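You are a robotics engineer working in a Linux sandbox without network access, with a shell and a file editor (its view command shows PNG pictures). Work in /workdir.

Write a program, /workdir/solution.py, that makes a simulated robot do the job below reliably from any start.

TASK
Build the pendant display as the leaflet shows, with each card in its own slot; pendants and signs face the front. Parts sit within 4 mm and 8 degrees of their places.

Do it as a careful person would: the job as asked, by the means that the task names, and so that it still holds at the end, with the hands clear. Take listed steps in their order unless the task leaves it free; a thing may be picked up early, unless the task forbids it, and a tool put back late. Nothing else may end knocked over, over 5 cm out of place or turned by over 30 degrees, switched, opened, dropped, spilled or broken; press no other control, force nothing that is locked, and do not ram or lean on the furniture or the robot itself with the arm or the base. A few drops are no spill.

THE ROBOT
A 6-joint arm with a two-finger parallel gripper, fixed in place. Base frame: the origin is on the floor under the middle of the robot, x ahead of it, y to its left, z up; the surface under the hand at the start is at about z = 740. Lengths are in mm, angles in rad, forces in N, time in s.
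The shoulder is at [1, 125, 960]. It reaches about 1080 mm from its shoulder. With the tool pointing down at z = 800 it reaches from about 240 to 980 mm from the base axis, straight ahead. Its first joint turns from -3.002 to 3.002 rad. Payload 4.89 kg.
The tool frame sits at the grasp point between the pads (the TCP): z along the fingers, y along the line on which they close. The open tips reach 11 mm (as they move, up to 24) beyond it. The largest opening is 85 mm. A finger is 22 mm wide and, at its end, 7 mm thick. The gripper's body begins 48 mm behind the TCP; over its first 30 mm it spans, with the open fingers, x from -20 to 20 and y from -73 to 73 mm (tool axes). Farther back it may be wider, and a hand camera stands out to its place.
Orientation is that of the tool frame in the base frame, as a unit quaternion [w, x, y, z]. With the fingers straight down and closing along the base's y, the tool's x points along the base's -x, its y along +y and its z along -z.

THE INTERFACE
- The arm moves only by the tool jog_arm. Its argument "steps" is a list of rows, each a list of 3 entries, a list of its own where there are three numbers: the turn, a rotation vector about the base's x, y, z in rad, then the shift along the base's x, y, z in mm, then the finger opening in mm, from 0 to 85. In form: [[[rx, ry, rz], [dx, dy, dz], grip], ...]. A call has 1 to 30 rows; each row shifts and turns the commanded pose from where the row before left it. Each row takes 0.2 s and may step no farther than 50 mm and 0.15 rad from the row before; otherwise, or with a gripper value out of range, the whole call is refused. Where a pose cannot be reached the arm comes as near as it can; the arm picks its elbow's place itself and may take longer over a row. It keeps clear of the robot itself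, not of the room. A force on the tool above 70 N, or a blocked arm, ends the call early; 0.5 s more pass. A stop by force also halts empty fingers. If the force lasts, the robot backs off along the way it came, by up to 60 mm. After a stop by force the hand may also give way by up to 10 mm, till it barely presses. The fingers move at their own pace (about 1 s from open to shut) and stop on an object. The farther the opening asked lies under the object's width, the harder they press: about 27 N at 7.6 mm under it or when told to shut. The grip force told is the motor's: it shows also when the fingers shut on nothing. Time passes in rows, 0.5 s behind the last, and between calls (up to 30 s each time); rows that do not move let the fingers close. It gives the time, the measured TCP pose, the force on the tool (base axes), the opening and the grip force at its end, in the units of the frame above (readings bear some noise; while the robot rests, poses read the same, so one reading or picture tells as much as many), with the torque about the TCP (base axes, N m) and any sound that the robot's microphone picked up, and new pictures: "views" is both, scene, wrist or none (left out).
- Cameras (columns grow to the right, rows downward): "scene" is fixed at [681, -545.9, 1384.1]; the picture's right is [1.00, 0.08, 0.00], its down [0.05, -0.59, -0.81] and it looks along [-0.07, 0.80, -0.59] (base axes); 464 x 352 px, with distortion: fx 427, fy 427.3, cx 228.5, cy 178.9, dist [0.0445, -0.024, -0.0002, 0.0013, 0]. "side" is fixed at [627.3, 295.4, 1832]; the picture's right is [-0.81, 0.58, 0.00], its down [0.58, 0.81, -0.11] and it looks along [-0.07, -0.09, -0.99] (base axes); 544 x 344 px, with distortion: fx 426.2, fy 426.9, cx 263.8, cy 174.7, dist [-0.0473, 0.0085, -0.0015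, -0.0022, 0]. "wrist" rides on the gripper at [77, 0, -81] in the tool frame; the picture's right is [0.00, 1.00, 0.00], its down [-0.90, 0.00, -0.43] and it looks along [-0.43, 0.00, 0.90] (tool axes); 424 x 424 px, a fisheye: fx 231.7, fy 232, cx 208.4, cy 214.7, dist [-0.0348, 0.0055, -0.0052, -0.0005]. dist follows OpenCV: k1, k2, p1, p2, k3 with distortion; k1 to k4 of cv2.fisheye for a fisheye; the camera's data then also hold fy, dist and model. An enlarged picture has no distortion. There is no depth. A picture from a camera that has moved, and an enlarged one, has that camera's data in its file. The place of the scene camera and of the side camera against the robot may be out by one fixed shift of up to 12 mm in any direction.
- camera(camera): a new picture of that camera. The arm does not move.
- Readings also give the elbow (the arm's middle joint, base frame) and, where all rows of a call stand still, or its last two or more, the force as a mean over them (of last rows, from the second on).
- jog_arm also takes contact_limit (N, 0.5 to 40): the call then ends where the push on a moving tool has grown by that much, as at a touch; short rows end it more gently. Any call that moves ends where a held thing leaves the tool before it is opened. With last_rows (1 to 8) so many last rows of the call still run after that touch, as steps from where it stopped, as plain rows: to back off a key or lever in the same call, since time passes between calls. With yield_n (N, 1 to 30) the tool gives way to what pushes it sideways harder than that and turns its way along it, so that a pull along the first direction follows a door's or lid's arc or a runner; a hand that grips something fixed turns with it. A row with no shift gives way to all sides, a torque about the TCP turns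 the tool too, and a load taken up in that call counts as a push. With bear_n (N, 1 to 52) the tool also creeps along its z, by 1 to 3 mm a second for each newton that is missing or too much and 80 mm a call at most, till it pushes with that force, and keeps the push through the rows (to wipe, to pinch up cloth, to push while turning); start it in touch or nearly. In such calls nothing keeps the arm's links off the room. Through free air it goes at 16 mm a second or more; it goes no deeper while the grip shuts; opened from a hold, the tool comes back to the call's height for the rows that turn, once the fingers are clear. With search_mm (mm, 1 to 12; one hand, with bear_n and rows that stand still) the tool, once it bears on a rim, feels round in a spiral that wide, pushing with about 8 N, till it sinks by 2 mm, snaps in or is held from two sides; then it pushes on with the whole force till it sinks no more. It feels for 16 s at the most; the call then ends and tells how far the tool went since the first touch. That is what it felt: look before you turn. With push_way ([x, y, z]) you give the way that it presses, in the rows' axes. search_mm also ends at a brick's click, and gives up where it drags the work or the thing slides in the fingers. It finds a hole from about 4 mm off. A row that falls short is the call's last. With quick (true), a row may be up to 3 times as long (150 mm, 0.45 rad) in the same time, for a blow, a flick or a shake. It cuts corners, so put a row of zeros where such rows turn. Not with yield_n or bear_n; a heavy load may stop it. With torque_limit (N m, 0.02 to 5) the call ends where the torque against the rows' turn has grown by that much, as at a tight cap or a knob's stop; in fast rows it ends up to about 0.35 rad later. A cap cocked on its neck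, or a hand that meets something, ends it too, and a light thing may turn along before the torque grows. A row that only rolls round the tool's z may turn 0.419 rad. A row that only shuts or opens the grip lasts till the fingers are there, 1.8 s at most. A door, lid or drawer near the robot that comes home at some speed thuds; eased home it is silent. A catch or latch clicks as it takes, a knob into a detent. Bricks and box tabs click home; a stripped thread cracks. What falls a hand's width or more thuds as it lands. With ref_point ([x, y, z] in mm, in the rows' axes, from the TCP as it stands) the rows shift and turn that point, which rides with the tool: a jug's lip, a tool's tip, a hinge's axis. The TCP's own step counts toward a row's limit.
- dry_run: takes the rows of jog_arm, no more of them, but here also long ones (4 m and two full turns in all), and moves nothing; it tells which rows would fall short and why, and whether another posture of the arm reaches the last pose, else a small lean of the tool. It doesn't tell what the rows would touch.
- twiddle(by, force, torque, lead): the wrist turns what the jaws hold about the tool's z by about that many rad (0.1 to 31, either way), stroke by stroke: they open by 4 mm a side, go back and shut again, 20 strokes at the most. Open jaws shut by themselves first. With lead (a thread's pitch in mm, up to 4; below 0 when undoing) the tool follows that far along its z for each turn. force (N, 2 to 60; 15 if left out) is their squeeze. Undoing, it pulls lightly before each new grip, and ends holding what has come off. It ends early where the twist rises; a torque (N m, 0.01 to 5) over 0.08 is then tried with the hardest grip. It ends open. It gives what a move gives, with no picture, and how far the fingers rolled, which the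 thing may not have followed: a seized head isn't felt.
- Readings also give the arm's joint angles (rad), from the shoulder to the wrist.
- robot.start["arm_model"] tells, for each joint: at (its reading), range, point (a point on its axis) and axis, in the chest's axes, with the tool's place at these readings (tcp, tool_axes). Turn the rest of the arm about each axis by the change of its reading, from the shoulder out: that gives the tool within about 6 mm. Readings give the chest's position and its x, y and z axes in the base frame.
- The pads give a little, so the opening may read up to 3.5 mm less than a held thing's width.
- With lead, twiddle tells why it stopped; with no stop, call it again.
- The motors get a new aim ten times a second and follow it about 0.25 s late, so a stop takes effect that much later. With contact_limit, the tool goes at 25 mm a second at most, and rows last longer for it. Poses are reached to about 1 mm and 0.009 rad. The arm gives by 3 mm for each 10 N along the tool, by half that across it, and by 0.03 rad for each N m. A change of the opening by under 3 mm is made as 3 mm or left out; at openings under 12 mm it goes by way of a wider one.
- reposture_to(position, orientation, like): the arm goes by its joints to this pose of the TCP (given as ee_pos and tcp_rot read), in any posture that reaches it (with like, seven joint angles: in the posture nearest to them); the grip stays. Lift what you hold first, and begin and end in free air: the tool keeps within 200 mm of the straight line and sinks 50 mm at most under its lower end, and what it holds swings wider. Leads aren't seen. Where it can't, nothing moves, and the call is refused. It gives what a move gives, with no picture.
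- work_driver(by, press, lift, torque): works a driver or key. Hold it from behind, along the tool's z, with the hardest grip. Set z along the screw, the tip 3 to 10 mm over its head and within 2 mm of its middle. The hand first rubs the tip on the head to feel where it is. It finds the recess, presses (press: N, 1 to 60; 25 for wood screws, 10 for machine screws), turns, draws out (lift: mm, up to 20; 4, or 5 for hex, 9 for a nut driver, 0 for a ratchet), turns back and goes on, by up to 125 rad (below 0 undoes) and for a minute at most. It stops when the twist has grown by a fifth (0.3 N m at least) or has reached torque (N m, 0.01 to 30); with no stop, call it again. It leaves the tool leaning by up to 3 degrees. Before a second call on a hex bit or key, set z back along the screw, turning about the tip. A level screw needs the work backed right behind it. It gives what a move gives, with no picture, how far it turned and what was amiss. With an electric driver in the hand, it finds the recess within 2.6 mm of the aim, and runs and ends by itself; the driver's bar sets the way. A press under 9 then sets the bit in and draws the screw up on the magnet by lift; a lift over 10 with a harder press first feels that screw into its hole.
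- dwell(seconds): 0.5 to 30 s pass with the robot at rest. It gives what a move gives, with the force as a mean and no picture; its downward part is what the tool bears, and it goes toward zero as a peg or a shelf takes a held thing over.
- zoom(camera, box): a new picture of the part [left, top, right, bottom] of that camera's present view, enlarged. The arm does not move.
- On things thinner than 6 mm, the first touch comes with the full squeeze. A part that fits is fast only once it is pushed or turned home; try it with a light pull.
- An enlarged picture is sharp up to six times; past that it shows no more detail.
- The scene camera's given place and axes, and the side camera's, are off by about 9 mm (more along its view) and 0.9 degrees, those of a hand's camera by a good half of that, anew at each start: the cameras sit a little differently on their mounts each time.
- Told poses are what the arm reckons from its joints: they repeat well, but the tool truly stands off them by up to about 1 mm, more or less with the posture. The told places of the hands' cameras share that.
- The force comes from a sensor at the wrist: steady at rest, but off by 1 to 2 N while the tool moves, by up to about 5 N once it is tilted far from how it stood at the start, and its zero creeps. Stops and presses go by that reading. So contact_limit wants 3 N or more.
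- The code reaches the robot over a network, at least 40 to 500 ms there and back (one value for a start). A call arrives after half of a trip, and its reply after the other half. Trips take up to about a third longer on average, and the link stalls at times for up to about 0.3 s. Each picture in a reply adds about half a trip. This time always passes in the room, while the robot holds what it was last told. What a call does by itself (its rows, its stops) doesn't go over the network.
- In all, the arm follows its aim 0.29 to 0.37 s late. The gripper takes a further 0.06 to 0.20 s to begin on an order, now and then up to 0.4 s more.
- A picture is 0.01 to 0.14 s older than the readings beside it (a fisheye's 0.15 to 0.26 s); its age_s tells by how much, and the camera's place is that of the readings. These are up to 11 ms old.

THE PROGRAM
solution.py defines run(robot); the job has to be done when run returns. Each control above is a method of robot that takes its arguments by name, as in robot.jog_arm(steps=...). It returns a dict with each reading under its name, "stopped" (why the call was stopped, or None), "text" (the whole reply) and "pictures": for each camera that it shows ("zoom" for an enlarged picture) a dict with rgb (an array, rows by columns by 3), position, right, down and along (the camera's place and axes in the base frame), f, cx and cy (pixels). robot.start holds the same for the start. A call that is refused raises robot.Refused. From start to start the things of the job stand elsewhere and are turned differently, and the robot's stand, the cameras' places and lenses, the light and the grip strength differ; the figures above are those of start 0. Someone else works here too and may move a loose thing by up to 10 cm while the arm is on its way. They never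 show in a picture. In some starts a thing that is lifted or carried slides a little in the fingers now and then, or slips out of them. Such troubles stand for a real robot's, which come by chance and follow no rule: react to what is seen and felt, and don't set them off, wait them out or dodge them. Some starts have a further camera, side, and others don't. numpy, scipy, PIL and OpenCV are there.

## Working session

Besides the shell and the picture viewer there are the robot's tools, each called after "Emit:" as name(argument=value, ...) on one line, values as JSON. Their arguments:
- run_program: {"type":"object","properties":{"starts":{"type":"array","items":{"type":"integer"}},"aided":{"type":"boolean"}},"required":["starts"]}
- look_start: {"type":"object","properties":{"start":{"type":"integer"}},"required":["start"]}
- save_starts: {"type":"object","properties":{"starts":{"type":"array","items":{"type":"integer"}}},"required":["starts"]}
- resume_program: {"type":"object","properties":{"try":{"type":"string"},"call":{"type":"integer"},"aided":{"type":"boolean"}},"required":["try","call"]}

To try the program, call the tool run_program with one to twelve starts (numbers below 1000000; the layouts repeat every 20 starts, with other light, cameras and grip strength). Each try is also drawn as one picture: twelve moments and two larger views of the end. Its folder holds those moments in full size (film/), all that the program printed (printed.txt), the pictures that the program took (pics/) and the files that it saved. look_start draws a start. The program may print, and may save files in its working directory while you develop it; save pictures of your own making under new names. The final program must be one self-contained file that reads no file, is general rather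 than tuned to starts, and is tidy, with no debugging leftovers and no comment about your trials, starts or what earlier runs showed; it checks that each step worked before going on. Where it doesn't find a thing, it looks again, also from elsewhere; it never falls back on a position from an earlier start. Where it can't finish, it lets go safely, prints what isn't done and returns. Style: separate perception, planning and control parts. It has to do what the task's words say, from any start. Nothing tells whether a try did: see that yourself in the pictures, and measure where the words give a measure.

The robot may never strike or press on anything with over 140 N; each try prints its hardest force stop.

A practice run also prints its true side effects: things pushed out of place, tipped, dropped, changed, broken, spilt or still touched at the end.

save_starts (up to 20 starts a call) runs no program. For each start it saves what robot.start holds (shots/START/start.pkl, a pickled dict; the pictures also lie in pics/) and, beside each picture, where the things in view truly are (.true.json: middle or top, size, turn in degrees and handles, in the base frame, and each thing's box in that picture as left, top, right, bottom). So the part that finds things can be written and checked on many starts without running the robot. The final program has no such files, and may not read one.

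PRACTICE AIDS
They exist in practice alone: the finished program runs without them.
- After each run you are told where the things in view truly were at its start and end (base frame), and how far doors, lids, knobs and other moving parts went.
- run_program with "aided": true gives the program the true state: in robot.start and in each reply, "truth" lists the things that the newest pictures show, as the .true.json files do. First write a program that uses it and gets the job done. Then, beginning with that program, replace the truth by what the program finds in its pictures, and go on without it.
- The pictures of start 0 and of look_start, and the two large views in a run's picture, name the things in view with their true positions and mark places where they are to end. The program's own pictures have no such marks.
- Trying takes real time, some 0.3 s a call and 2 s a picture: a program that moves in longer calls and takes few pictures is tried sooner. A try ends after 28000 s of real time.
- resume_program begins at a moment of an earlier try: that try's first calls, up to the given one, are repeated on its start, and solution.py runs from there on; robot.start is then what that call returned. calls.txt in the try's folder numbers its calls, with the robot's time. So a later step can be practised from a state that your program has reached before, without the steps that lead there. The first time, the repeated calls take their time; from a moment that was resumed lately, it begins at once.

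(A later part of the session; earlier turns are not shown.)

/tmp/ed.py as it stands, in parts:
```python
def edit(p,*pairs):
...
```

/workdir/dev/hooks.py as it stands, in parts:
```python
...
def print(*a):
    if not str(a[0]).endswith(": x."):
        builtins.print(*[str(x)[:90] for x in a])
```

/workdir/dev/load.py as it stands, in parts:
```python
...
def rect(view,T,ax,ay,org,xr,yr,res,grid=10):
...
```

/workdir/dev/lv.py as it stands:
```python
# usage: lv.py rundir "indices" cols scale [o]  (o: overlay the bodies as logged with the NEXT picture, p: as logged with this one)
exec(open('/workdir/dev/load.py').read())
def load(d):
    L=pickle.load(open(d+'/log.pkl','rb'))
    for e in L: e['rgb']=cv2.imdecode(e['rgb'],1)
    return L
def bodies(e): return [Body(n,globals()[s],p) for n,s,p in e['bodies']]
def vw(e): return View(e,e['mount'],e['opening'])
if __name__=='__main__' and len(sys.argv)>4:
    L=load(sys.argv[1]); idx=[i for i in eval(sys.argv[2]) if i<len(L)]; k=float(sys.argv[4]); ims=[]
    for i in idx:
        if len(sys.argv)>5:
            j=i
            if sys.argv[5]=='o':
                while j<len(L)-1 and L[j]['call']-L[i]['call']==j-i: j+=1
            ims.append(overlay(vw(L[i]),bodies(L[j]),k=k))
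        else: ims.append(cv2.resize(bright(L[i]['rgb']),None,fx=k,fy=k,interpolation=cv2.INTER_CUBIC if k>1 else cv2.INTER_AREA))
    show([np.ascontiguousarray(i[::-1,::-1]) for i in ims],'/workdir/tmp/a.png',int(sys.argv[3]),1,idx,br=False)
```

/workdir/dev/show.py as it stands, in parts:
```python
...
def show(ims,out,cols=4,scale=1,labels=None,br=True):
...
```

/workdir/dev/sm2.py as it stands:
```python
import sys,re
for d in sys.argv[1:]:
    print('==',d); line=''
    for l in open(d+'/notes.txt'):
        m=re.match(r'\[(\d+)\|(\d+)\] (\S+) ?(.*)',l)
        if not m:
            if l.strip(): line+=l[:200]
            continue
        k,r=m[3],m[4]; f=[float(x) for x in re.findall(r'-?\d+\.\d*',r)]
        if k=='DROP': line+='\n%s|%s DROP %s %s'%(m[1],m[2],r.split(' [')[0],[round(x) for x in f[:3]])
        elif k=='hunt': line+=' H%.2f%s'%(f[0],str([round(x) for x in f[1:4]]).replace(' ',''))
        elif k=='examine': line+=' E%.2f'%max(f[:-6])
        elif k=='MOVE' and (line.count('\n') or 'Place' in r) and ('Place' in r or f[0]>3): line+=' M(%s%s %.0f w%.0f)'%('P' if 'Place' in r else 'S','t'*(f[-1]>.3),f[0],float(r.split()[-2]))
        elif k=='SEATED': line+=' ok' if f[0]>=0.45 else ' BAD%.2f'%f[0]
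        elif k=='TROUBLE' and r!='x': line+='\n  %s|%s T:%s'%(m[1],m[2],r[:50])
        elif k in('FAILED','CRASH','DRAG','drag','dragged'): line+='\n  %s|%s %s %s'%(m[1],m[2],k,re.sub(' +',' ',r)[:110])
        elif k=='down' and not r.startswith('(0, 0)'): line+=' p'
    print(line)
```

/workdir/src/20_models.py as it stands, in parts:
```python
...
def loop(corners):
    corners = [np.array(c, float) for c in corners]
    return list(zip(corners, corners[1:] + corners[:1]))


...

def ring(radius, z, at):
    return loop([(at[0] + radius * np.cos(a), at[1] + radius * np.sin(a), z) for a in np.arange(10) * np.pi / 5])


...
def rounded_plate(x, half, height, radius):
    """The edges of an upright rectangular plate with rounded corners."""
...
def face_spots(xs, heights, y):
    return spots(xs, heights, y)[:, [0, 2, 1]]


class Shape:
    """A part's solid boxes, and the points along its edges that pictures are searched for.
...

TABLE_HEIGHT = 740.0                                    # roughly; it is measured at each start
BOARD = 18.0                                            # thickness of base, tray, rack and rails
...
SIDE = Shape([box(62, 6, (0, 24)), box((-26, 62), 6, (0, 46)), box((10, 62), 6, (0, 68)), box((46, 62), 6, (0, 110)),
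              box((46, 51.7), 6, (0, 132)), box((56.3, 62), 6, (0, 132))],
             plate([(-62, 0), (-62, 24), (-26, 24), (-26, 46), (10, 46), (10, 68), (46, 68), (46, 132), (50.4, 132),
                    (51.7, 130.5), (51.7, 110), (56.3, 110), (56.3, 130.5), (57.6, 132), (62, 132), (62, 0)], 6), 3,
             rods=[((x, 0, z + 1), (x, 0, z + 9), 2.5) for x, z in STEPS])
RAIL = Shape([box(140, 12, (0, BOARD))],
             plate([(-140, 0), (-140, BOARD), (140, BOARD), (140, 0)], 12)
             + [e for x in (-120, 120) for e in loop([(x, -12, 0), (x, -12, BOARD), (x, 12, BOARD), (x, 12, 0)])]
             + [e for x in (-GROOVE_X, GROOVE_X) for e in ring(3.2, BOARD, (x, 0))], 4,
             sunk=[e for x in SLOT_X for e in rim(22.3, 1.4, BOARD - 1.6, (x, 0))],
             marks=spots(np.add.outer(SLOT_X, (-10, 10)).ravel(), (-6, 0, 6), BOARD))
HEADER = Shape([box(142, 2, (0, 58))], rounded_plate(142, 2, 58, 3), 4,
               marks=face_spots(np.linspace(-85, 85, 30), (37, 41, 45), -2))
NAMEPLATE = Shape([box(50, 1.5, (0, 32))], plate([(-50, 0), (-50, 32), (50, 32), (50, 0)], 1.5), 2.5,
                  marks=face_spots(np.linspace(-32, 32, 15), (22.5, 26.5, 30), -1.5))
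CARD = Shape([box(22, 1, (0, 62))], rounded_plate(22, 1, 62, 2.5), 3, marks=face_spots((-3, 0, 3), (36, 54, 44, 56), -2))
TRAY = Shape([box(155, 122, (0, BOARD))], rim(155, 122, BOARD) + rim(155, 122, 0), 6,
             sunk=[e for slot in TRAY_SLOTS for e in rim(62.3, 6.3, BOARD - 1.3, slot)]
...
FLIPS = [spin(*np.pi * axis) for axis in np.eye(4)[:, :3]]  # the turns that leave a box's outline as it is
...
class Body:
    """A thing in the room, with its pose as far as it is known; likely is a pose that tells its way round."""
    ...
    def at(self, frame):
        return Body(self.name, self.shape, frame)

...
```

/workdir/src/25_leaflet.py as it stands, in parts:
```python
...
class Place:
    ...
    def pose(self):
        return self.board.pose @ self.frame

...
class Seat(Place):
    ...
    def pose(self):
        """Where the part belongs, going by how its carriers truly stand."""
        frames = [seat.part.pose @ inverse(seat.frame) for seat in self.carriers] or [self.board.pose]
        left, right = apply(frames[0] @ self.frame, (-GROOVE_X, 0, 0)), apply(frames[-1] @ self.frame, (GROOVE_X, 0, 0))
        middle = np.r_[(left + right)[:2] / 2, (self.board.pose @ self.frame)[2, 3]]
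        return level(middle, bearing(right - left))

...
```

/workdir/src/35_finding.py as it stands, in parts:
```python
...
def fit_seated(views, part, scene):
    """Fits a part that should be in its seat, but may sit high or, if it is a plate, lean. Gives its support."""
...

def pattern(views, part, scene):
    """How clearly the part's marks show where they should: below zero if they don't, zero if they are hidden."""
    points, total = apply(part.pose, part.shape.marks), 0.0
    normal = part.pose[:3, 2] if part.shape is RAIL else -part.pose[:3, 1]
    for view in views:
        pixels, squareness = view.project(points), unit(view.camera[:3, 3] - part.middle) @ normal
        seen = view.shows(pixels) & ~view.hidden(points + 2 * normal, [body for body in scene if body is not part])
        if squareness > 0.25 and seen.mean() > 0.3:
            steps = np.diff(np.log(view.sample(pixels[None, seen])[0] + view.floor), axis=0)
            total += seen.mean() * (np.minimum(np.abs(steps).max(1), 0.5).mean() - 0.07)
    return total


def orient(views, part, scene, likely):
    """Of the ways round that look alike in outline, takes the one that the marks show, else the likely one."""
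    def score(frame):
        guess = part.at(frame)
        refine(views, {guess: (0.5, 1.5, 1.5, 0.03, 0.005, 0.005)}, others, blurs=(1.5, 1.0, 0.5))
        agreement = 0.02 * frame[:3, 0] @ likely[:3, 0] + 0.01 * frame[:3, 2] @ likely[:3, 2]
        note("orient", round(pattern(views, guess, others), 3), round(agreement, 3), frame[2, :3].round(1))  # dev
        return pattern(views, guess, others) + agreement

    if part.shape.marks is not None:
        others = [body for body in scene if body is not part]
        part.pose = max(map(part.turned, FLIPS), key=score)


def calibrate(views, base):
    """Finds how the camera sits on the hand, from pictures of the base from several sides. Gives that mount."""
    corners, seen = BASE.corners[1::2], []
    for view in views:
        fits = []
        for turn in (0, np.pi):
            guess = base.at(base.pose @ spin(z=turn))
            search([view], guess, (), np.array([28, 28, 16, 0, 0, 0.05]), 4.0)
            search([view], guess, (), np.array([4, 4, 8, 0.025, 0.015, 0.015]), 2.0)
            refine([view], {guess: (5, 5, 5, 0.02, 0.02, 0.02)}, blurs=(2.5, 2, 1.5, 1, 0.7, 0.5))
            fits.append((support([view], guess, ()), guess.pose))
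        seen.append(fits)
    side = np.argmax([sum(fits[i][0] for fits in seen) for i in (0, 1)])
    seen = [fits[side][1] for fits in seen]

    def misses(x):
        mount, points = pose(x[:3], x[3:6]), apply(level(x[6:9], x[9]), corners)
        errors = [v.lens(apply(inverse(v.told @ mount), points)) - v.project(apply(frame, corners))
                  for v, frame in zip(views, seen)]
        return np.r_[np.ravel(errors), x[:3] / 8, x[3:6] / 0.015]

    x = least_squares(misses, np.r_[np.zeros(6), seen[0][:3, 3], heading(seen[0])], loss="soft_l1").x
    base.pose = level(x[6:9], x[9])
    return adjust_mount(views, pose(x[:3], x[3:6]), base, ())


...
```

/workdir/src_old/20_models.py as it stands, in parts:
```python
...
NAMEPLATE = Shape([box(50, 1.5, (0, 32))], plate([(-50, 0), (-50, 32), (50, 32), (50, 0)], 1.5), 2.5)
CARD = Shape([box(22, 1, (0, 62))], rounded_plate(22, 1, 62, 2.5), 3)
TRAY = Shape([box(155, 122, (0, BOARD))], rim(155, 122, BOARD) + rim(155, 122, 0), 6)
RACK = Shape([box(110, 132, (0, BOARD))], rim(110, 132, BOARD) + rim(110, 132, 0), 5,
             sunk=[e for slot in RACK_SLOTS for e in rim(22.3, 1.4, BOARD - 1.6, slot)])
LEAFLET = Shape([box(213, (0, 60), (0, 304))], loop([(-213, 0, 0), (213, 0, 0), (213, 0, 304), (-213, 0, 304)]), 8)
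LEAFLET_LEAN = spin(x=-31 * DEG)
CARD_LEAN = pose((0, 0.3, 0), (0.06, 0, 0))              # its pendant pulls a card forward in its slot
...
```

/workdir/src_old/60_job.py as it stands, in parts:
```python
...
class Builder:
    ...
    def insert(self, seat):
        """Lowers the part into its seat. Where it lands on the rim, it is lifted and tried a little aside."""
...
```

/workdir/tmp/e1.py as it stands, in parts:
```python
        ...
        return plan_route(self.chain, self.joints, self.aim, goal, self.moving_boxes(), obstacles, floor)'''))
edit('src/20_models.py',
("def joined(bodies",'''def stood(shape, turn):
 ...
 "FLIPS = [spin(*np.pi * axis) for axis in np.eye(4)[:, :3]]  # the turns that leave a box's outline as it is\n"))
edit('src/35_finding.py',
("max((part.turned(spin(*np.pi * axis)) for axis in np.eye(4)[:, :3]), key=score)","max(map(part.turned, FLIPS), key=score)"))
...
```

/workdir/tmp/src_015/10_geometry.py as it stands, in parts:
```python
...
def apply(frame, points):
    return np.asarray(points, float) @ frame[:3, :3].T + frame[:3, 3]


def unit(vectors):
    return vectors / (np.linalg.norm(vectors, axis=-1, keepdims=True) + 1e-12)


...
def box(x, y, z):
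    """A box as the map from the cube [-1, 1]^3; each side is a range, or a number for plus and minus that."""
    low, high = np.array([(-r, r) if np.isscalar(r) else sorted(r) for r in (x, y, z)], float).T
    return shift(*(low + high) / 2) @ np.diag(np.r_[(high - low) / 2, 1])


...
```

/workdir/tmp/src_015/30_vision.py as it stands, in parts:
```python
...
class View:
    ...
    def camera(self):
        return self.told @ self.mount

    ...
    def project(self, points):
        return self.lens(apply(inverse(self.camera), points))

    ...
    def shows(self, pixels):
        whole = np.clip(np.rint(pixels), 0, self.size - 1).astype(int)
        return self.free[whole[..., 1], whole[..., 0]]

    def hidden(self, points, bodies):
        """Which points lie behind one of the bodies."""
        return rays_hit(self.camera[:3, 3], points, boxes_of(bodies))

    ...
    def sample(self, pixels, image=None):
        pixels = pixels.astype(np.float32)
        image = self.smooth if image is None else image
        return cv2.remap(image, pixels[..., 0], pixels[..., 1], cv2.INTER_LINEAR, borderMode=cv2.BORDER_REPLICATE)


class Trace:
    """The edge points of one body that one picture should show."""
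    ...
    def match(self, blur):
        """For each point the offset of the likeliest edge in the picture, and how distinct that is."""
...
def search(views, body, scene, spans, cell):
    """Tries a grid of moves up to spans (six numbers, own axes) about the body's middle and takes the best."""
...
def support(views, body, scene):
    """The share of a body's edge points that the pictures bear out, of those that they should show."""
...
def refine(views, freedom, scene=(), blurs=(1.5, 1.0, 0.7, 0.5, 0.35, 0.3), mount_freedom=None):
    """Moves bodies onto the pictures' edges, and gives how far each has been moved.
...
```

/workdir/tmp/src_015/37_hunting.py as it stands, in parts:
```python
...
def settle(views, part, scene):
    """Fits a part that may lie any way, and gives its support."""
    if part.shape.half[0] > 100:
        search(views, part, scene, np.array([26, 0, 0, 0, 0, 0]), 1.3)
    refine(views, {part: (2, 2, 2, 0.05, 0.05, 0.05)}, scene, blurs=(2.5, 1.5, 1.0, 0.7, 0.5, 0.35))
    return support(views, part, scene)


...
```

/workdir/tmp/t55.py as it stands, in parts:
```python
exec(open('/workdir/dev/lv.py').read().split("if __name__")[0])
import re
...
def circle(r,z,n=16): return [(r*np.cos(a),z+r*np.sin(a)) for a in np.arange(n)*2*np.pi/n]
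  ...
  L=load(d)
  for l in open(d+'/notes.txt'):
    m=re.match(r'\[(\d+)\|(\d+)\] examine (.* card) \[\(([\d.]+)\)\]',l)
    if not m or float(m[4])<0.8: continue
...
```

```bash
cd /workdir; cat dev/ed.py; python3 - <<'EOF'
import sys; sys.path.insert(0,'/workdir/dev')
from ed import edit
edit('src/20_models.py',
('''def ring(radius, z, at):
    return loop([(at[0] + radius * np.cos(a), at[1] + radius * np.sin(a), z) for a in np.arange(10) * np.pi / 5])
''','''def circle(radius, at, corners=10):
    return [(at[0] + radius * np.cos(a), at[1] + radius * np.sin(a)) for a in np.arange(corners) * 2 * np.pi / corners]
'''),
('''for e in ring(3.2, BOARD, (x, 0))], 4,''','''for e in loop([(*p, BOARD) for p in circle(3.2, (x, 0))])], 4,'''),
('''CARD = Shape([box(22, 1, (0, 62))], rounded_plate(22, 1, 62, 2.5), 3, marks=face_spots((-3, 0, 3), (36, 54, 44, 56), -2))
''','''CARD = Shape([box(22, 1, (0, 62))], rounded_plate(22, 1, 62, 2.5), 3)
PENDANTS = {"ring": pendant(-2.6, circle(13, (0, 33), 18), circle(8, (0, 33), 14)),
            "round": pendant(-4.1, circle(13, (0, 33), 18), circle(11, (0, 33), 16)),
            "diamond": pendant(-2.8, [(0, 48), (12, 33), (0, 18), (-12, 33)]),
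            "bar": pendant(-2.3, [(-5, 47.5), (5, 47.5), (5, 18.5), (-5, 18.5)])}
'''),
('''TABLE_HEIGHT = 740.0 ''','''def pendant(y, *outlines):
    """The outlines of a pendant and of its bail, as they stand out from the front of their card."""
    edges = [edge for outline in outlines for edge in loop([(x, y, z) for x, z in outline])]
    return Shape(CARD.boxes, edges + loop([(x, -2.5, z) for x, z in circle(2.6, (0, 48.7))]), 2.5)


TABLE_HEIGHT = 740.0 '''))
edit('src/35_finding.py',
(('def pattern(views, part, scene):','def calibrate(views, base):'),
'''def pattern(views, part, scene):
    """How clearly a part's marks or pendant show where they should: below zero if they don't, zero if hidden."""
    normal, others = part.pose[:3, 2] if part.shape is RAIL else -part.pose[:3, 1], [b for b in scene if b is not part]
    views, total = [view for view in views if unit(view.camera[:3, 3] - part.middle) @ normal > 0.25], 0.0
    if part.shape is CARD and views:
        face = Body(part.name, PENDANTS[part.name.split()[1]], part.pose)
        refine(views, {face: (0.3, 0.5, 0.3, 0.002, 0.002, 0.002)}, others, blurs=(0.8, 0.5))
        count = sum(len(Trace(view, face, others).points) for view in views)
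        return (support(views, face, others) - 0.45) * min(count / 25, 1)
    for view in views:
        points = apply(part.pose, part.shape.marks)
        pixels = view.project(points)
        seen = view.shows(pixels) & ~view.hidden(points + 2 * normal, others)
        if seen.mean() > 0.3:
            steps = np.diff(np.log(view.sample(pixels[None, seen])[0] + view.floor), axis=0)
            total += seen.mean() * (np.minimum(np.abs(steps).max(1), 0.5).mean() - 0.07)
    return total


def orient(views, part, scene, likely):
    """Of the ways round that look alike in outline, takes the one that the pattern shows, else the likely one."""
    def score(frame):
        guess = part.at(frame)
        refine(views, {guess: (0.5, 1.5, 1.5, 0.03, 0.005, 0.005)}, others, blurs=(1.5, 1.0, 0.5))
        agreement = 0.02 * frame[:3, 0] @ likely[:3, 0] + 0.01 * frame[:3, 2] @ likely[:3, 2]
        note("orient", round(pattern(views, guess, others), 3), round(agreement, 3), frame[2, :3].round(1))  # dev
        return pattern(views, guess, others) + agreement

    if part.shape is not SIDE:
        others = [body for body in scene if body is not part]
        part.pose = max(map(part.turned, FLIPS), key=score)


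'''))
EOF
cat > tmp/t56.py <<'EOF'
exec(open('/workdir/dev/lv.py').read().split("if __name__")[0])
import re
N=[]
def note(*a): N.append(a)
ims=[]
for d in sys.argv[1:]:
  L=load(d)
  for l in open(d+'/notes.txt'):
    m=re.match(r'\[(\d+)\|(\d+)\] examine (.* card) \[\(([\d.]+)\)\]',l)
    if not m or float(m[4])<0.56: continue
    i=int(m[2]); V=[vw(L[i-1]),vw(L[i])]; B=bodies(L[i+1])
    b=[x for x in B if x.name==m[3]]
    if not b: continue
    b=b[0]; others=[x for x in B if x is not b]
    g=b.at(b.pose); search(V,g,others,np.array([2,2,2,0.13,0,0]),2.0); f=settle(V,g,others)
    if f<0.55: continue
    N.clear(); orient(V,g,others,b.pose)
    sc=sorted([n[1] for n in N])[::-1]
    sq=[unit(v.camera[:3,3]-g.middle)@-g.pose[:3,1] for v in V]
    v=V[int(np.argmax(sq if max(sq)>0.25 else np.abs(sq)))]
    im=rect(v,g.pose,(1,0,0),(0,0,1),(0,-2,0),(-26,26),(-4,66),0.7,0)
    im=np.vstack([im,np.full((26,im.shape[1],3),255,np.uint8)])
    cv2.putText(im,'%d %s'%(i,'F' if max(sq)>0.25 else 'B'),(2,110),0,0.35,(0,0,0),1)
    cv2.putText(im,' '.join('%.0f'%(100*s) for s in sc if s),(2,122),0,0.3,(0,0,0),1)
    ims.append(im)
show(ims,'/workdir/tmp/a.png',21,1,None,br=False)
print(len(ims))
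EOF
python3 tmp/t56.py runs/016_start5 runs/016_start2 runs/016_start15
```

```text
def edit(p,*pairs):
    s=open(p).read()
    for a,b in pairs:
        if isinstance(a,tuple):
            i=s.index(a[0]); j=s.index(a[1],i) if a[1] else len(s); s=s[:i]+b+s[j:]
        else:
            assert a in s,(p,a); s=s.replace(a,b)
    open(p,'w').write(s)
106
```

View /workdir/tmp/a.png

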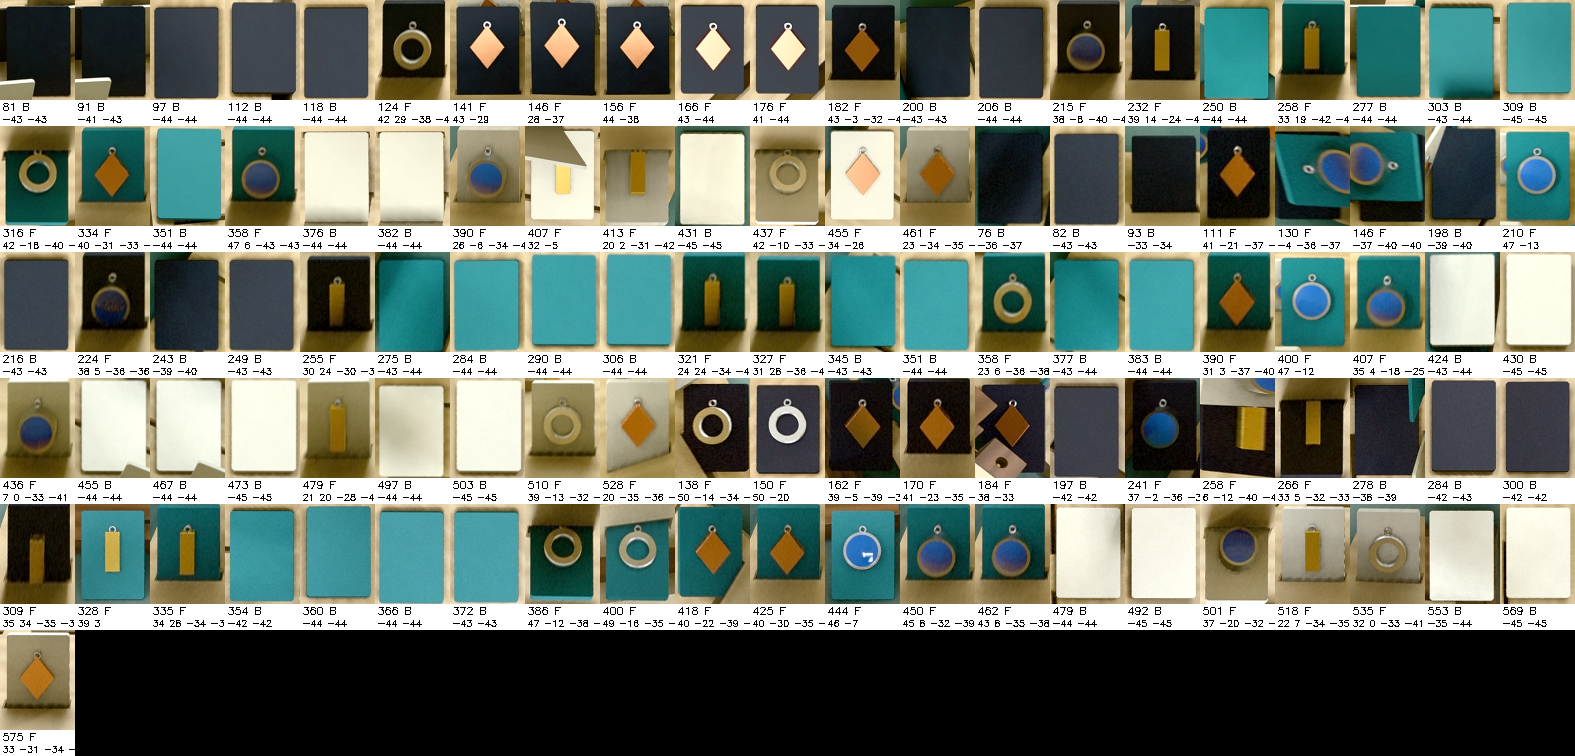

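```bash
cd /workdir; python3 - <<'EOF'
import sys; sys.path.insert(0,'/workdir/dev')
from ed import edit
edit('src/20_models.py',
(('def pendant(y, *outlines):','TABLE_HEIGHT = 740.0'),'''def figure(y, *outlines):
    """Outlines in x and z that stand out this far from the middle of a card."""
    return Shape(CARD.boxes, [edge for outline in outlines for edge in loop([(x, y, z) for x, z in outline])], 2.5)


'''),
(('PENDANTS = {','TRAY = Shape'),'''PENDANTS = {"ring": figure(-2.6, circle(13, (0, 33), 18), circle(8, (0, 33), 14)),
            "round": figure(-4.1, circle(13, (0, 33), 18), circle(11, (0, 33), 16)),
            "diamond": figure(-2.8, [(0, 48), (12, 33), (0, 18), (-12, 33)]),
            "bar": figure(-2.3, [(-5, 47.5), (5, 47.5), (5, 18.5), (-5, 18.5)])}
BAIL = figure(-2.5, circle(2.6, (0, 48.7), 20))
'''))
edit('src/35_finding.py',
(('def pattern(views, part, scene):','def calibrate(views, base):'),
'''def pattern(views, part, scene):
    """How clearly a part's pendant or marks show where they should: below zero if they don't, zero if hidden."""
    normal, others = part.pose[:3, 2] if part.shape is RAIL else -part.pose[:3, 1], [b for b in scene if b is not part]
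    views, total = [view for view in views if unit(view.camera[:3, 3] - part.middle) @ normal > 0.25], 0.0
    if part.shape is CARD:
        for shape in (PENDANTS[part.name.split()[1]], BAIL):
            face = Body(part.name, shape, part.pose)
            refine(views, {face: (0.3, 0.4, 0.3, 0.002, 0.002, 0.002)}, others, blurs=(0.8, 0.5))
            count = sum(len(Trace(view, face, others).points) for view in views)
            total += (support(views, face, others) - 0.4) * min(count / 20, 1)
        return total
    points = apply(part.pose, part.shape.marks)
    for view in views:
        pixels = view.project(points)
        seen = view.shows(pixels) & ~view.hidden(points + 2 * normal, others)
        if seen.mean() > 0.3:
            steps = np.diff(np.log(view.sample(pixels[None, seen])[0] + view.floor), axis=0)
            total += seen.mean() * (np.minimum(np.abs(steps).max(1), 0.5).mean() - 0.07)
    return total


def orient(views, part, scene, likely):
    """Of the ways round that look alike in outline, takes the one that the pattern shows, else the likely one.

    Tells whether the pictures allow for that one.
    """
    def score(frame):
        guess = part.at(frame)
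        refine(views, {guess: (0.5, 1.5, 1.5, 0.03, 0.005, 0.005)}, others, blurs=(1.5, 1.0, 0.5))
        agreement = 0.02 * frame[:3, 0] @ likely[:3, 0] + 0.01 * frame[:3, 2] @ likely[:3, 2]
        note("orient", round(pattern(views, guess, others), 3), round(agreement, 3), frame[2, :3].round(1))  # dev
        return pattern(views, guess, others) + agreement

    if part.shape is SIDE:
        return True
    others = [body for body in scene if body is not part]
    best, part.pose = max(((score(frame), frame) for frame in map(part.turned, FLIPS)), key=lambda pair: pair[0])
    return best > -0.2


'''))
EOF
python3 tmp/t56.py runs/016_start5 runs/016_start2 runs/016_start15
```

```text
106
```

View /workdir/tmp/a.png

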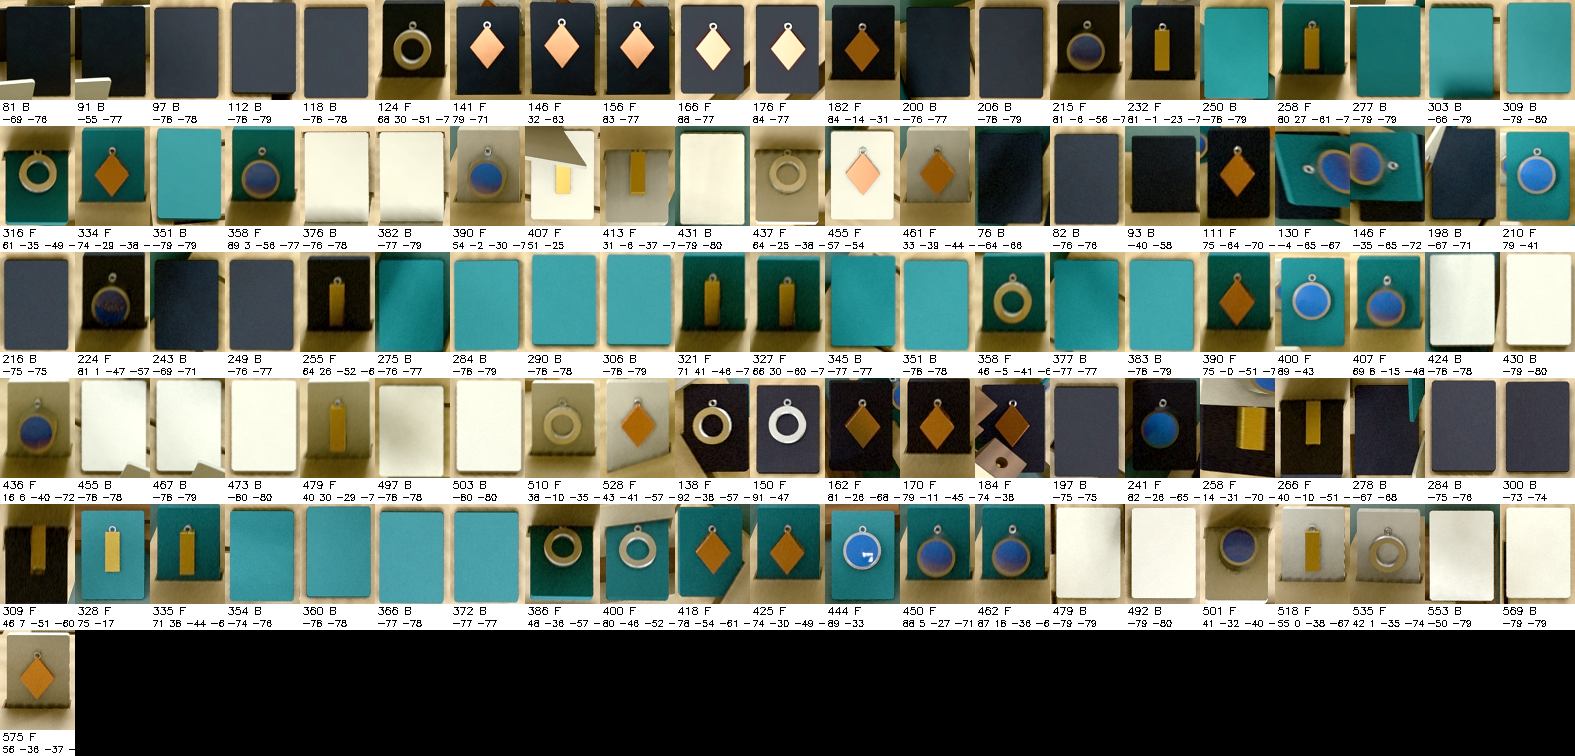

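```bash
cd /workdir; cat > tmp/t57.py <<'EOF'
exec(open('/workdir/dev/lv.py').read().split("if __name__")[0])
import re,os
N=[]
def note(*a): N.append(a)
for d in sys.argv[1:]:
  if not os.path.exists(d+'/log.pkl'): continue
  L=load(d); out=[]
  for l in open(d+'/notes.txt'):
    m=re.match(r'\[(\d+)\|(\d+)\] SEATED (.* card|header|nameplate) ([\d.]+)',l)
    if not m or float(m[4])<0.45: continue
    i=int(m[2]); V=[vw(L[i])]; B=bodies(L[min(i+1,len(L)-1)])
    b=[x for x in B if x.name==m[3]]
    if not b: continue
    b=b[0]; others=[x for x in B if x is not b]
    g=b.at(b.pose); f=fit_seated(V,g,others)
    N.clear(); orient(V,g,others,b.pose)
    sc=[n[1] for n in N]
    mg=sc[0]-max(sc[1:])
    if mg<0.3: out.append('%d %s %.2f/%.2f'%(i,m[3].replace(' card',''),sc[0],max(sc[1:])))
  print(d,'; '.join(out))
EOF
ls runs | head -40 | tr '\n' ' '; python3 tmp/t57.py runs/01[1236]*
```

```text
002_start0 003_start12 004_start12 005_start0 005_start1 006_start10 006_start13 006_start15 006_start2 006_start3 006_start8 007_start1 008_start4 009_start4 010_start3 010_start4 010_start5 010_start6 010_start7 010_start9 011_start11 011_start12 011_start4 011_start7 012_start17 012_start18 012_start19 013_start10 013_start13 014_start0 014_start15 014_start17 014_start2 015_start15 015_start2 016_start15 016_start2 016_start5 runs/011_start11 71 black ring 0.00/0.00; 83 black round 0.00/0.00; 96 teal bar 0.00/0.00; 101 teal ring 0.00/0.00; 106 teal diamond 0.00/0.00; 111 teal round 0.00/0.00; 116 white round 0.00/0.00; 121 white bar 0.00/0.00; 127 white ring 0.00/0.00; 137 nameplate 0.00/0.00; 150 header 0.00/0.00
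runs/011_start12 
runs/011_start4 71 black ring 0.00/0.00; 76 black diamond 0.00/0.00; 92 teal bar 0.00/0.00; 102 teal diamond 0.00/0.00; 108 teal round 0.00/0.00; 113 white round 0.00/0.00; 118 white bar 0.00/0.00; 124 white ring 0.00/0.00; 129 white diamond 0.00/0.00
runs/011_start7 67 black ring 0.00/0.00; 77 black round 0.00/0.00; 82 black bar 0.00/0.00; 88 teal bar 0.00/0.00; 93 teal ring 0.00/0.00; 99 teal diamond 0.00/0.00; 105 teal round 0.00/0.00; 110 white round 0.00/0.00; 115 white bar 0.00/0.00; 121 white ring 0.00/0.00; 141 header 0.00/0.00
runs/012_start17 
runs/012_start18 
runs/012_start19 
runs/013_start10 96 black ring 0.00/0.81; 108 black round 0.00/0.92; 113 black bar 0.00/0.69; 118 teal bar 0.00/0.58; 125 teal ring 0.00/0.83; 132 teal diamond 0.00/0.75; 137 teal round 0.00/0.91; 144 white round 0.00/0.68; 150 white bar 0.00/0.61; 155 white ring 0.00/0.60; 163 white diamond 0.00/0.65; 172 header 0.00/0.19; 179 nameplate 0.00/0.39
runs/013_start13 102 black ring 0.00/0.76; 107 black diamond 0.00/0.75; 112 black round 0.00/0.91; 117 black bar 0.00/0.65; 122 teal bar 0.00/0.78; 128 teal ring 0.00/0.78; 133 teal diamond 0.00/0.75; 138 teal round 0.00/0.90; 143 white round 0.00/0.61; 148 white bar 0.00/0.25; 155 white ring 0.00/0.64; 160 white diamond 0.00/0.57; 168 header 0.00/0.17; 173 nameplate 0.00/0.39
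runs/016_start15 246 black round 0.00/0.90; 314 black bar 0.00/0.42; 342 teal bar 0.00/0.61; 406 teal ring 0.00/0.63; 430 teal diamond 0.00/0.82; 467 teal round 0.00/0.83; 506 white round 0.00/0.34; 523 white bar 0.00/0.47; 541 white ring 0.00/0.33; 580 white diamond 0.00/0.54; 643 black round 0.00/0.77; 643 black bar 0.00/0.40; 644 teal bar 0.00/0.73; 644 teal ring 0.00/0.58; 644 teal diamond 0.00/0.77; 644 teal round 0.00/0.63; 645 white round 0.00/0.09; 645 white bar 0.00/0.67; 645 white ring 0.00/0.67; 645 white diamond 0.00/0.71; 668 black round 0.00/0.75; 668 black bar 0.00/0.40; 669 teal bar 0.00/0.77; 669 teal ring 0.00/0.41; 669 teal diamond 0.00/0.80; 669 teal round 0.00/0.60; 670 white round 0.00/0.20; 670 white bar 0.00/0.69; 670 white ring 0.00/0.65; 670 white diamond 0.00/0.68; 684 black round 0.00/0.79; 684 black bar 0.00/0.43; 685 teal bar 0.00/0.73; 685 teal ring 0.00/0.44; 685 teal diamond 0.00/0.77; 685 teal round 0.00/0.62; 686 white round 0.00/0.10; 686 white bar 0.00/0.64; 686 white ring 0.00/0.65; 686 white diamond 0.00/0.69
runs/016_start2 99 black ring 0.00/0.72; 118 black diamond 0.00/0.80; 231 black round 0.00/0.87; 261 black bar 0.00/0.72; 333 teal bar 0.00/0.80; 365 teal ring 0.00/0.76; 395 teal diamond 0.00/0.80; 412 teal round 0.00/0.76; 443 white round 0.00/0.49; 485 white bar 0.00/0.64; 516 white ring 0.00/0.00; 533 white diamond 0.00/0.56; 585 nameplate 0.00/0.41; 586 black ring 0.00/0.80; 586 black diamond 0.00/0.68; 586 black round 0.00/0.65; 586 black bar 0.00/0.77; 587 teal bar 0.00/0.59; 587 teal ring 0.00/0.72; 587 teal diamond 0.00/0.45; 587 teal round 0.00/0.53; 588 white round 0.00/0.44; 588 white bar 0.00/0.57; 588 white ring 0.00/0.00; 588 white diamond 0.00/0.64; 589 nameplate 0.00/0.41; 590 black ring 0.00/0.80; 590 black diamond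 0.00/0.55; 590 black round 0.00/0.54; 590 black bar 0.00/0.70; 591 teal bar 0.00/0.62; 591 teal ring 0.00/0.67; 591 teal diamond 0.00/0.60; 591 teal round 0.00/0.51; 592 white round 0.00/0.38; 592 white bar 0.00/0.64; 592 white ring 0.00/0.00; 592 white diamond 0.00/0.74; 593 nameplate 0.00/0.41; 594 black ring 0.00/0.80; 594 black diamond 0.00/0.62; 594 black round 0.00/0.53; 594 black bar 0.00/0.78; 595 teal bar 0.00/0.58; 595 teal ring 0.00/0.60; 595 teal diamond 0.00/0.63; 595 teal round 0.00/0.54; 596 white round 0.00/0.37; 596 white bar 0.00/0.64; 596 white ring 0.00/0.00; 596 white diamond 0.00/0.71; 597 nameplate 0.00/0.41
runs/016_start5 129 black ring 0.00/0.85; 188 black diamond 0.00/0.76; 220 black round 0.00/0.92; 238 black bar 0.00/0.68; 265 teal bar 0.00/0.68; 322 teal ring 0.00/0.59; 339 teal diamond 0.00/0.76; 364 teal round 0.00/0.92; 395 white round 0.00/0.44; 419 white bar 0.00/0.45; 443 white ring 0.00/0.38; 468 white diamond 0.00/0.41; 515 header 0.00/0.25; 601 nameplate 0.00/0.39; 602 black ring 0.00/0.88; 602 black diamond 0.00/0.83; 602 black round 0.00/0.77; 602 black bar 0.00/0.78; 603 teal bar 0.00/0.80; 603 teal ring 0.00/0.50; 603 teal diamond 0.00/0.82; 603 teal round 0.00/0.91; 604 white round 0.00/0.29; 604 white bar 0.00/0.21; 604 white ring 0.00/0.21; 604 white diamond 0.00/0.51; 605 header 0.00/0.25; 606 nameplate 0.00/0.39
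```

```bash
cd /workdir; sed -i 's/sc=\[n\[1\] for n in N\]/sc=[n[1] for n in N][::-1]/' tmp/t57.py; python3 tmp/t57.py runs/013* runs/014* runs/016*
```

```text
runs/013_start10 118 teal bar 0.58/0.31; 172 header 0.19/0.18
runs/013_start13 117 black bar 0.65/0.37; 148 white bar 0.25/0.00; 168 header 0.17/0.12
runs/014_start0 
runs/014_start15 
runs/014_start17 90 black bar 0.63/0.40
runs/014_start2 
runs/016_start15 314 black bar -0.13/0.42; 342 teal bar 0.61/0.32; 406 teal ring -0.44/0.63; 506 white round -0.25/0.34; 523 white bar 0.47/0.18; 643 black bar -0.14/0.40; 644 teal ring 0.08/0.58; 645 white round -0.12/0.09; 668 black bar -0.14/0.40; 669 teal ring 0.10/0.41; 670 white round -0.14/0.20; 684 black bar -0.12/0.43; 685 teal ring 0.04/0.44; 686 white round -0.17/0.10
runs/016_start2 516 white ring -0.79/0.00; 587 teal diamond 0.45/0.39; 588 white ring -0.79/0.00; 591 teal diamond 0.60/0.47; 592 white ring -0.79/0.00; 596 white ring -0.79/0.00
runs/016_start5 322 teal ring -0.48/0.59; 419 white bar -0.15/0.45; 443 white ring -0.04/0.38; 515 header 0.09/0.25; 603 teal ring -0.46/0.50; 604 white round 0.09/0.29; 604 white bar -0.06/0.21; 604 white ring -0.20/0.21; 605 header 0.10/0.25
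```

```bash
cd /workdir; cat > tmp/t58.py <<'EOF'
exec(open('/workdir/dev/lv.py').read().split("if __name__")[0])
def note(*a): pass
ims=[]
for d,i,name in eval(sys.argv[1]):
    L=load('runs/'+d); e=L[i]; v=vw(e); B=bodies(L[min(i+1,len(L)-1)])
    b=[x for x in B if x.name==name][0]; others=[x for x in B if x is not b]
    g=b.at(b.pose); f=fit_seated([v],g,others)
    h=g.shape.high
    ims.append(rect(v,g.pose,(1,0,0),(0,0,1),(0,-h[1],0),(-h[0]-4,h[0]+4),(-4,h[2]+4),h[0]/370,10))
show(ims,'/workdir/tmp/a.png',2,1,None,br=False)
EOF
python3 tmp/t58.py "[('016_start5',515,'header'),('013_start10',172,'header'),('016_start5',601,'nameplate'),('013_start10',179,'nameplate')]"
```

```text
(no output)
```

View /workdir/tmp/a.png

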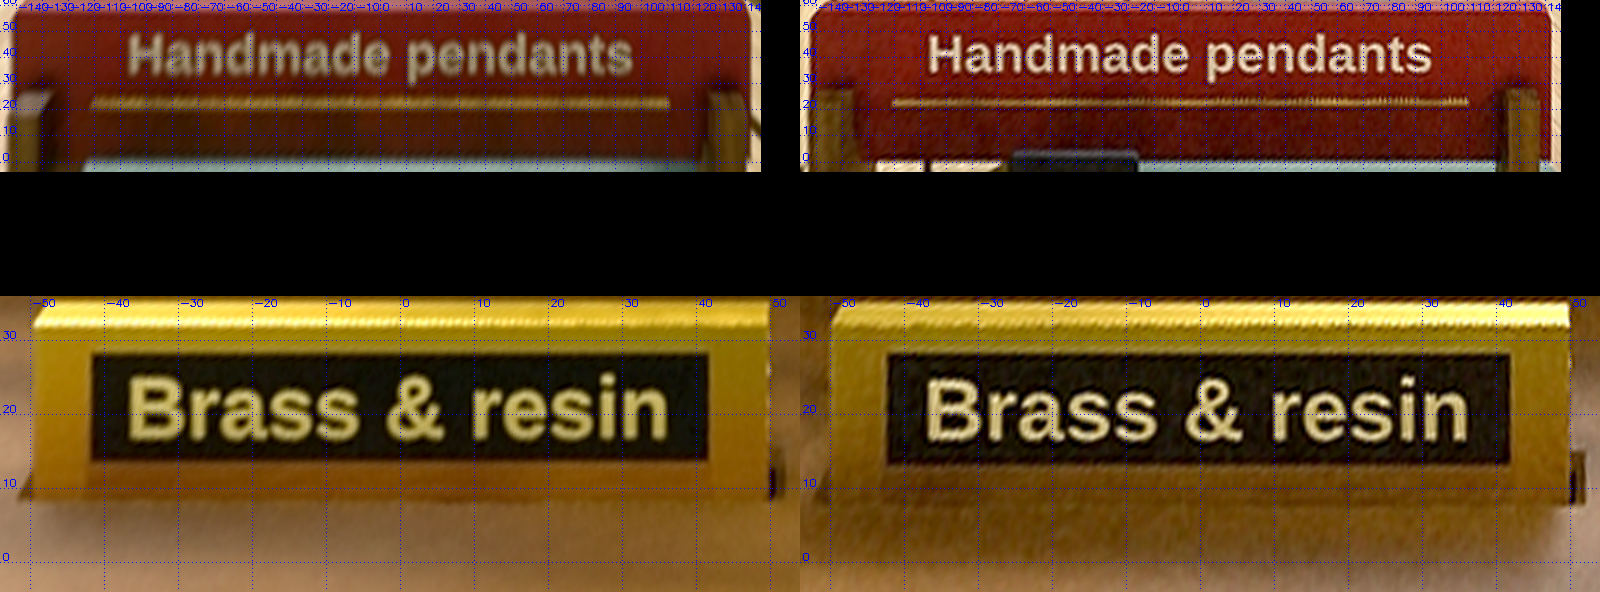

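```bash
cd /workdir; python3 - <<'EOF'
import sys; sys.path.insert(0,'/workdir/dev')
from ed import edit
edit('src/20_models.py',
('''HEADER = Shape([box(142, 2, (0, 58))], rounded_plate(142, 2, 58, 3), 4,
               marks=face_spots(np.linspace(-85, 85, 30), (37, 41, 45), -2))''',
'''HEADER = Shape([box(142, 2, (0, 58))], rounded_plate(142, 2, 58, 3), 4, marks=face_spots(np.arange(-90, 90, 3), 41, -2))'''))
EOF
sed -e 's/(.\* card|header|nameplate)/(.* rail|header|nameplate)/; s/if mg<0.3/if 1/; s/b=\[x for x in B if x.name==m\[3\]\]/b=sorted([x for x in B if x.name==m[3].split()[-1]],key=lambda x:np.linalg.norm(x.middle-apply(B[0].pose,{"b":(0,-31,41),"m":(0,5,63),"t":(0,41,85)}.get(m[3][0],(0,0,0)))))/' tmp/t57.py > tmp/t59.py;  python3 tmp/t59.py runs/013* runs/014* runs/016*
```

```text
runs/013_start10 55 bottom rail 0.30/0.30; 63 middle rail 0.30/0.30; 90 top rail 0.30/0.30; 172 header 0.31/0.00; 179 nameplate 0.39/0.00
runs/013_start13 77 bottom rail 0.29/0.29; 85 middle rail 0.27/0.27; 97 top rail 0.25/0.25; 168 header 0.27/0.00; 173 nameplate 0.39/0.00
runs/014_start0 148 bottom rail 0.30/0.30; 161 middle rail 0.30/0.30; 188 top rail 0.30/0.30
runs/014_start15 53 bottom rail 0.27/0.27; 63 middle rail 0.29/0.29
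runs/014_start17 46 bottom rail 0.29/0.29; 59 middle rail 0.29/0.29; 70 top rail 0.25/0.25
runs/014_start2 42 bottom rail 0.27/0.27; 54 middle rail 0.28/0.28; 62 top rail 0.30/0.30
runs/016_start15 98 bottom rail 0.30/0.30; 109 middle rail 0.27/0.27; 126 top rail 0.27/0.27
runs/016_start2 44 bottom rail 0.28/0.28; 52 middle rail 0.29/0.29; 64 top rail 0.27/0.27; 585 nameplate 0.41/0.00; 589 nameplate 0.41/0.00; 593 nameplate 0.41/0.00; 597 nameplate 0.41/0.00
runs/016_start5 53 bottom rail 0.29/0.29; 61 middle rail 0.31/0.31; 69 top rail 0.30/0.30; 515 header 0.24/0.00; 601 nameplate 0.39/0.00; 605 header 0.23/0.00; 606 nameplate 0.39/0.00
```

```bash
cd /workdir; for r in 016_start2 016_start15 016_start5; do echo == $r; grep -n "does not go into" runs/$r/notes.txt; done; python3 dev/sm2.py runs/016_start2 | grep -v FAILED | cut -c1-260
```

```text
== 016_start2
591:[879|297] TROUBLE the teal bar card does not go into its place
637:[925|302] TROUBLE the teal bar card does not go into its place
638:[928|302] TROUBLE the teal bar card does not go into its place
698:[1000|313] TROUBLE the teal bar card does not go into its place
1090:[1518|461] TROUBLE the white bar card does not go into its place
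== 016_start15
132:[178|57] TROUBLE the side does not go into its place
175:[223|63] TROUBLE the side does not go into its place
176:[225|63] TROUBLE the side does not go into its place
1233:[1762|559] TROUBLE the white diamond card does not go into its place
== 016_start5
627:[920|283] TROUBLE the teal ring card does not go into its place
676:[968|289] TROUBLE the teal ring card does not go into its place
677:[970|289] TROUBLE the teal ring card does not go into its place
== runs/016_start2
 ok ok ok ok ok
160|66 DROP black ring card [825, 91, 903] H2.31[808,60,755] E0.73 M(P 7 w62) E0.85 M(P 21 w44)
  216|85 T:the rack is not where it was p p p E0.72 ok
283|101 DROP black diamond card [805, -45, 906] H1.62[813,-68,789] E0.85 ok
333|120 DROP black round card [818, -23, 906] H1.62[808,-2,780] E0.85 M(Pt 18 w62)
  360|132 T:the black round card is not between the fingers E0.43 H1.41[813,-17,780] E0.78 M(Pt 19 w62)
  397|148 T:the black round card is not between the fingers E0.40 H1.66[822,-43,780] E0.76
  427|162 DRAG black round card 0.4298947264531989 [823.119 -56.058 826.621 1.922 2.485 -0. ] [ 13.829 -53.233 0. ]
  431|162 drag [ 0.6 -1.9 3.9] [ 1.223 1.659 0.423 -0.001 -0.003 0.002]
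  432|162 dragged [ 0.5 -0.2 1. ] [-53.734 1.227 1.723 -0.001 -0.003 0.002] E0.16 H2.44[818,-70,762] E0.80
  456|174 DRAG black round card 7.158504165380673 [819.708 -76.304 789.581 -1.805 -2.303 -0.238] [ 7.18 -29.128 0. ]
  462|174 drag [ 0.6 -0.3 3.3] [-0.376 0.275 0.39 0.001 -0. -0.002]
  463|174 dragged [0.7 0. 0.4] [-29.475 -0.184 -6.371 0.001 -0. -0.002] E0.32 H2.44[818,-70,762] E0.80
  488|186 DRAG black round card 12.00998410392771 [819.791 -76.609 789.848 -1.809 -2.3 -0.238] [ 7.072 -29.154 0. ]
  494|186 drag [ 1. -0.5 2.7] [ 1.005 -2.112 0.753 0.002 -0.002 0. ]
  495|186 dragged [0.4 0.3 0.6] [-27.607 -2.537 -5.774 0.003 -0.002 -0.002] E0.29 H2.47[817,-71,762] E0.80 M(P 2 w2)
531|200 DROP teal round card [912, -86, 841] H2.16[895,-56,785] E0.77 M(P 4 w62) E0.88 M(P 20 w44) E0.79 ok
638|233 DROP black bar card [832, 15, 918] H2.57[804,11,761] E0.75 M(P 2 w44) E0.81 M(P 20 w44) E0.75 p p p ok
746|263 DROP teal bar card [752, 169, 909] H0.80[770,167,861] E0.53 H1.78[788,60,744] E0.79 M(P 4 w62)
  782|278 T:the tray is not where it was E0.80 M(P 6 w62) E0.83 M(P 22 w44) p p p p p p p p p p p p p p p
  879|297 T:the teal bar card does not go into its place p p p p p p p p p p p p p p p
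  925|302 T:the teal bar card does not go into its place
  928|302 T:the teal bar card does not go into its place E0.83 M(P 25 w44) p p p p p p p p p p p p p p p
  1000|313 T:the teal bar card does not go into its place E0.81
  1030|323 T:the teal bar card is not where it was E0.74 ok
1073|335 DROP teal ring card [814, 48, 906] H1.97[816,8,761] E0.84 M(P 2 w44) E0.79 M(P 20 w44) E0.79 ok
1181|367 DROP teal diamond card [774, -9, 906] H1.96[770,-43,761] E0.79 M(P 2 w44) E0.77 M(P 20 w44) E0.84 ok M(P 7 w44)
  1276|396 T:the teal round card is not where it was E0.76 M(P 7 w44) E0.80 p ok
1343|414 DROP white round card [823, 67, 903] H2.75[789,52,751] E0.73 M(P 7 w62) E0.82 M(P 20 w44) E0.77 ok
1444|445 DROP white bar card [800, -39, 902] H2.59[789,-90,761] E0.82 M(P 21 w44) p p p p p p p p p p p p p p p
  1518|461 T:the white bar card does not go into its place
  1524|463 T:there is no free way for the arm
  1526|463 T:there is no free way for the arm E0.83 M(P 2 w44) E0.81 M(P 20 w44) E0.76 ok
1620|487 DROP white ring card [854, 58, 903] H2.60[845,31,761] E0.81 M(P 2 w44) E0.81 M(P 20 w44) p E0.76 p ok
1730|518 DROP white diamond card [844, -67, 903] H1.70[858,-77,781] E0.69 ok
1781|537 DROP header [536, 252, 903] H1.74[495,291,761] E0.89
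  1796|543 DRAG header -10.788182918775142 [495.582 290.981 787.465 1.238 2.887 -0. ] [ 20.682 -21.732 0. ]
  1801|543 drag [ 0.5 -1. 5.5] [ 0.03 0.751 0.272 0.002 -0.002 -0. ]
  1802|543 dragged [-1.6 0.4 5.8] [-30.739 0.735 0.272 0.002 -0.002 -0. ] E0.46 H2.20[507,281,760] E0.75
  1823|551 DRAG header -10.749483933475716 [507.479 281.399 787.202 2.317 2.121 -0. ] [ -2.641 -29.884 -0. ]
  1829|551 drag [ 0. -1.3 5.1] [-0.323 -0.481 0.106 0.004 -0.003 -0.004]
  1830|551 dragged [-0.1 1.7 5.3] [-29.847 -0.583 0.106 0.005 -0.002 -0.004] E0.22 H2.20[507,275,760] E0.71
  1850|559 DRAG header -9.884555206461467 [506.894 276.293 787.211 0.19 3.136 -0. ] [29.78 -3.623 0. ]
  1855|559 drag [-1.1 0.4 5.2] [-1.398 -1.524 0.474 0.001 -0.003 0. ]
  1856|559 dragged [-2.2 -0.1 5.9] [-31.265 -1.921 0.274 0.003 -0.001 0. ] E0.45 H2.26[523,274,760] E0.72
1888|569 DROP nameplate [781, -145, 912] H1.90[779,-145,774] E0.79 p p p ok
```

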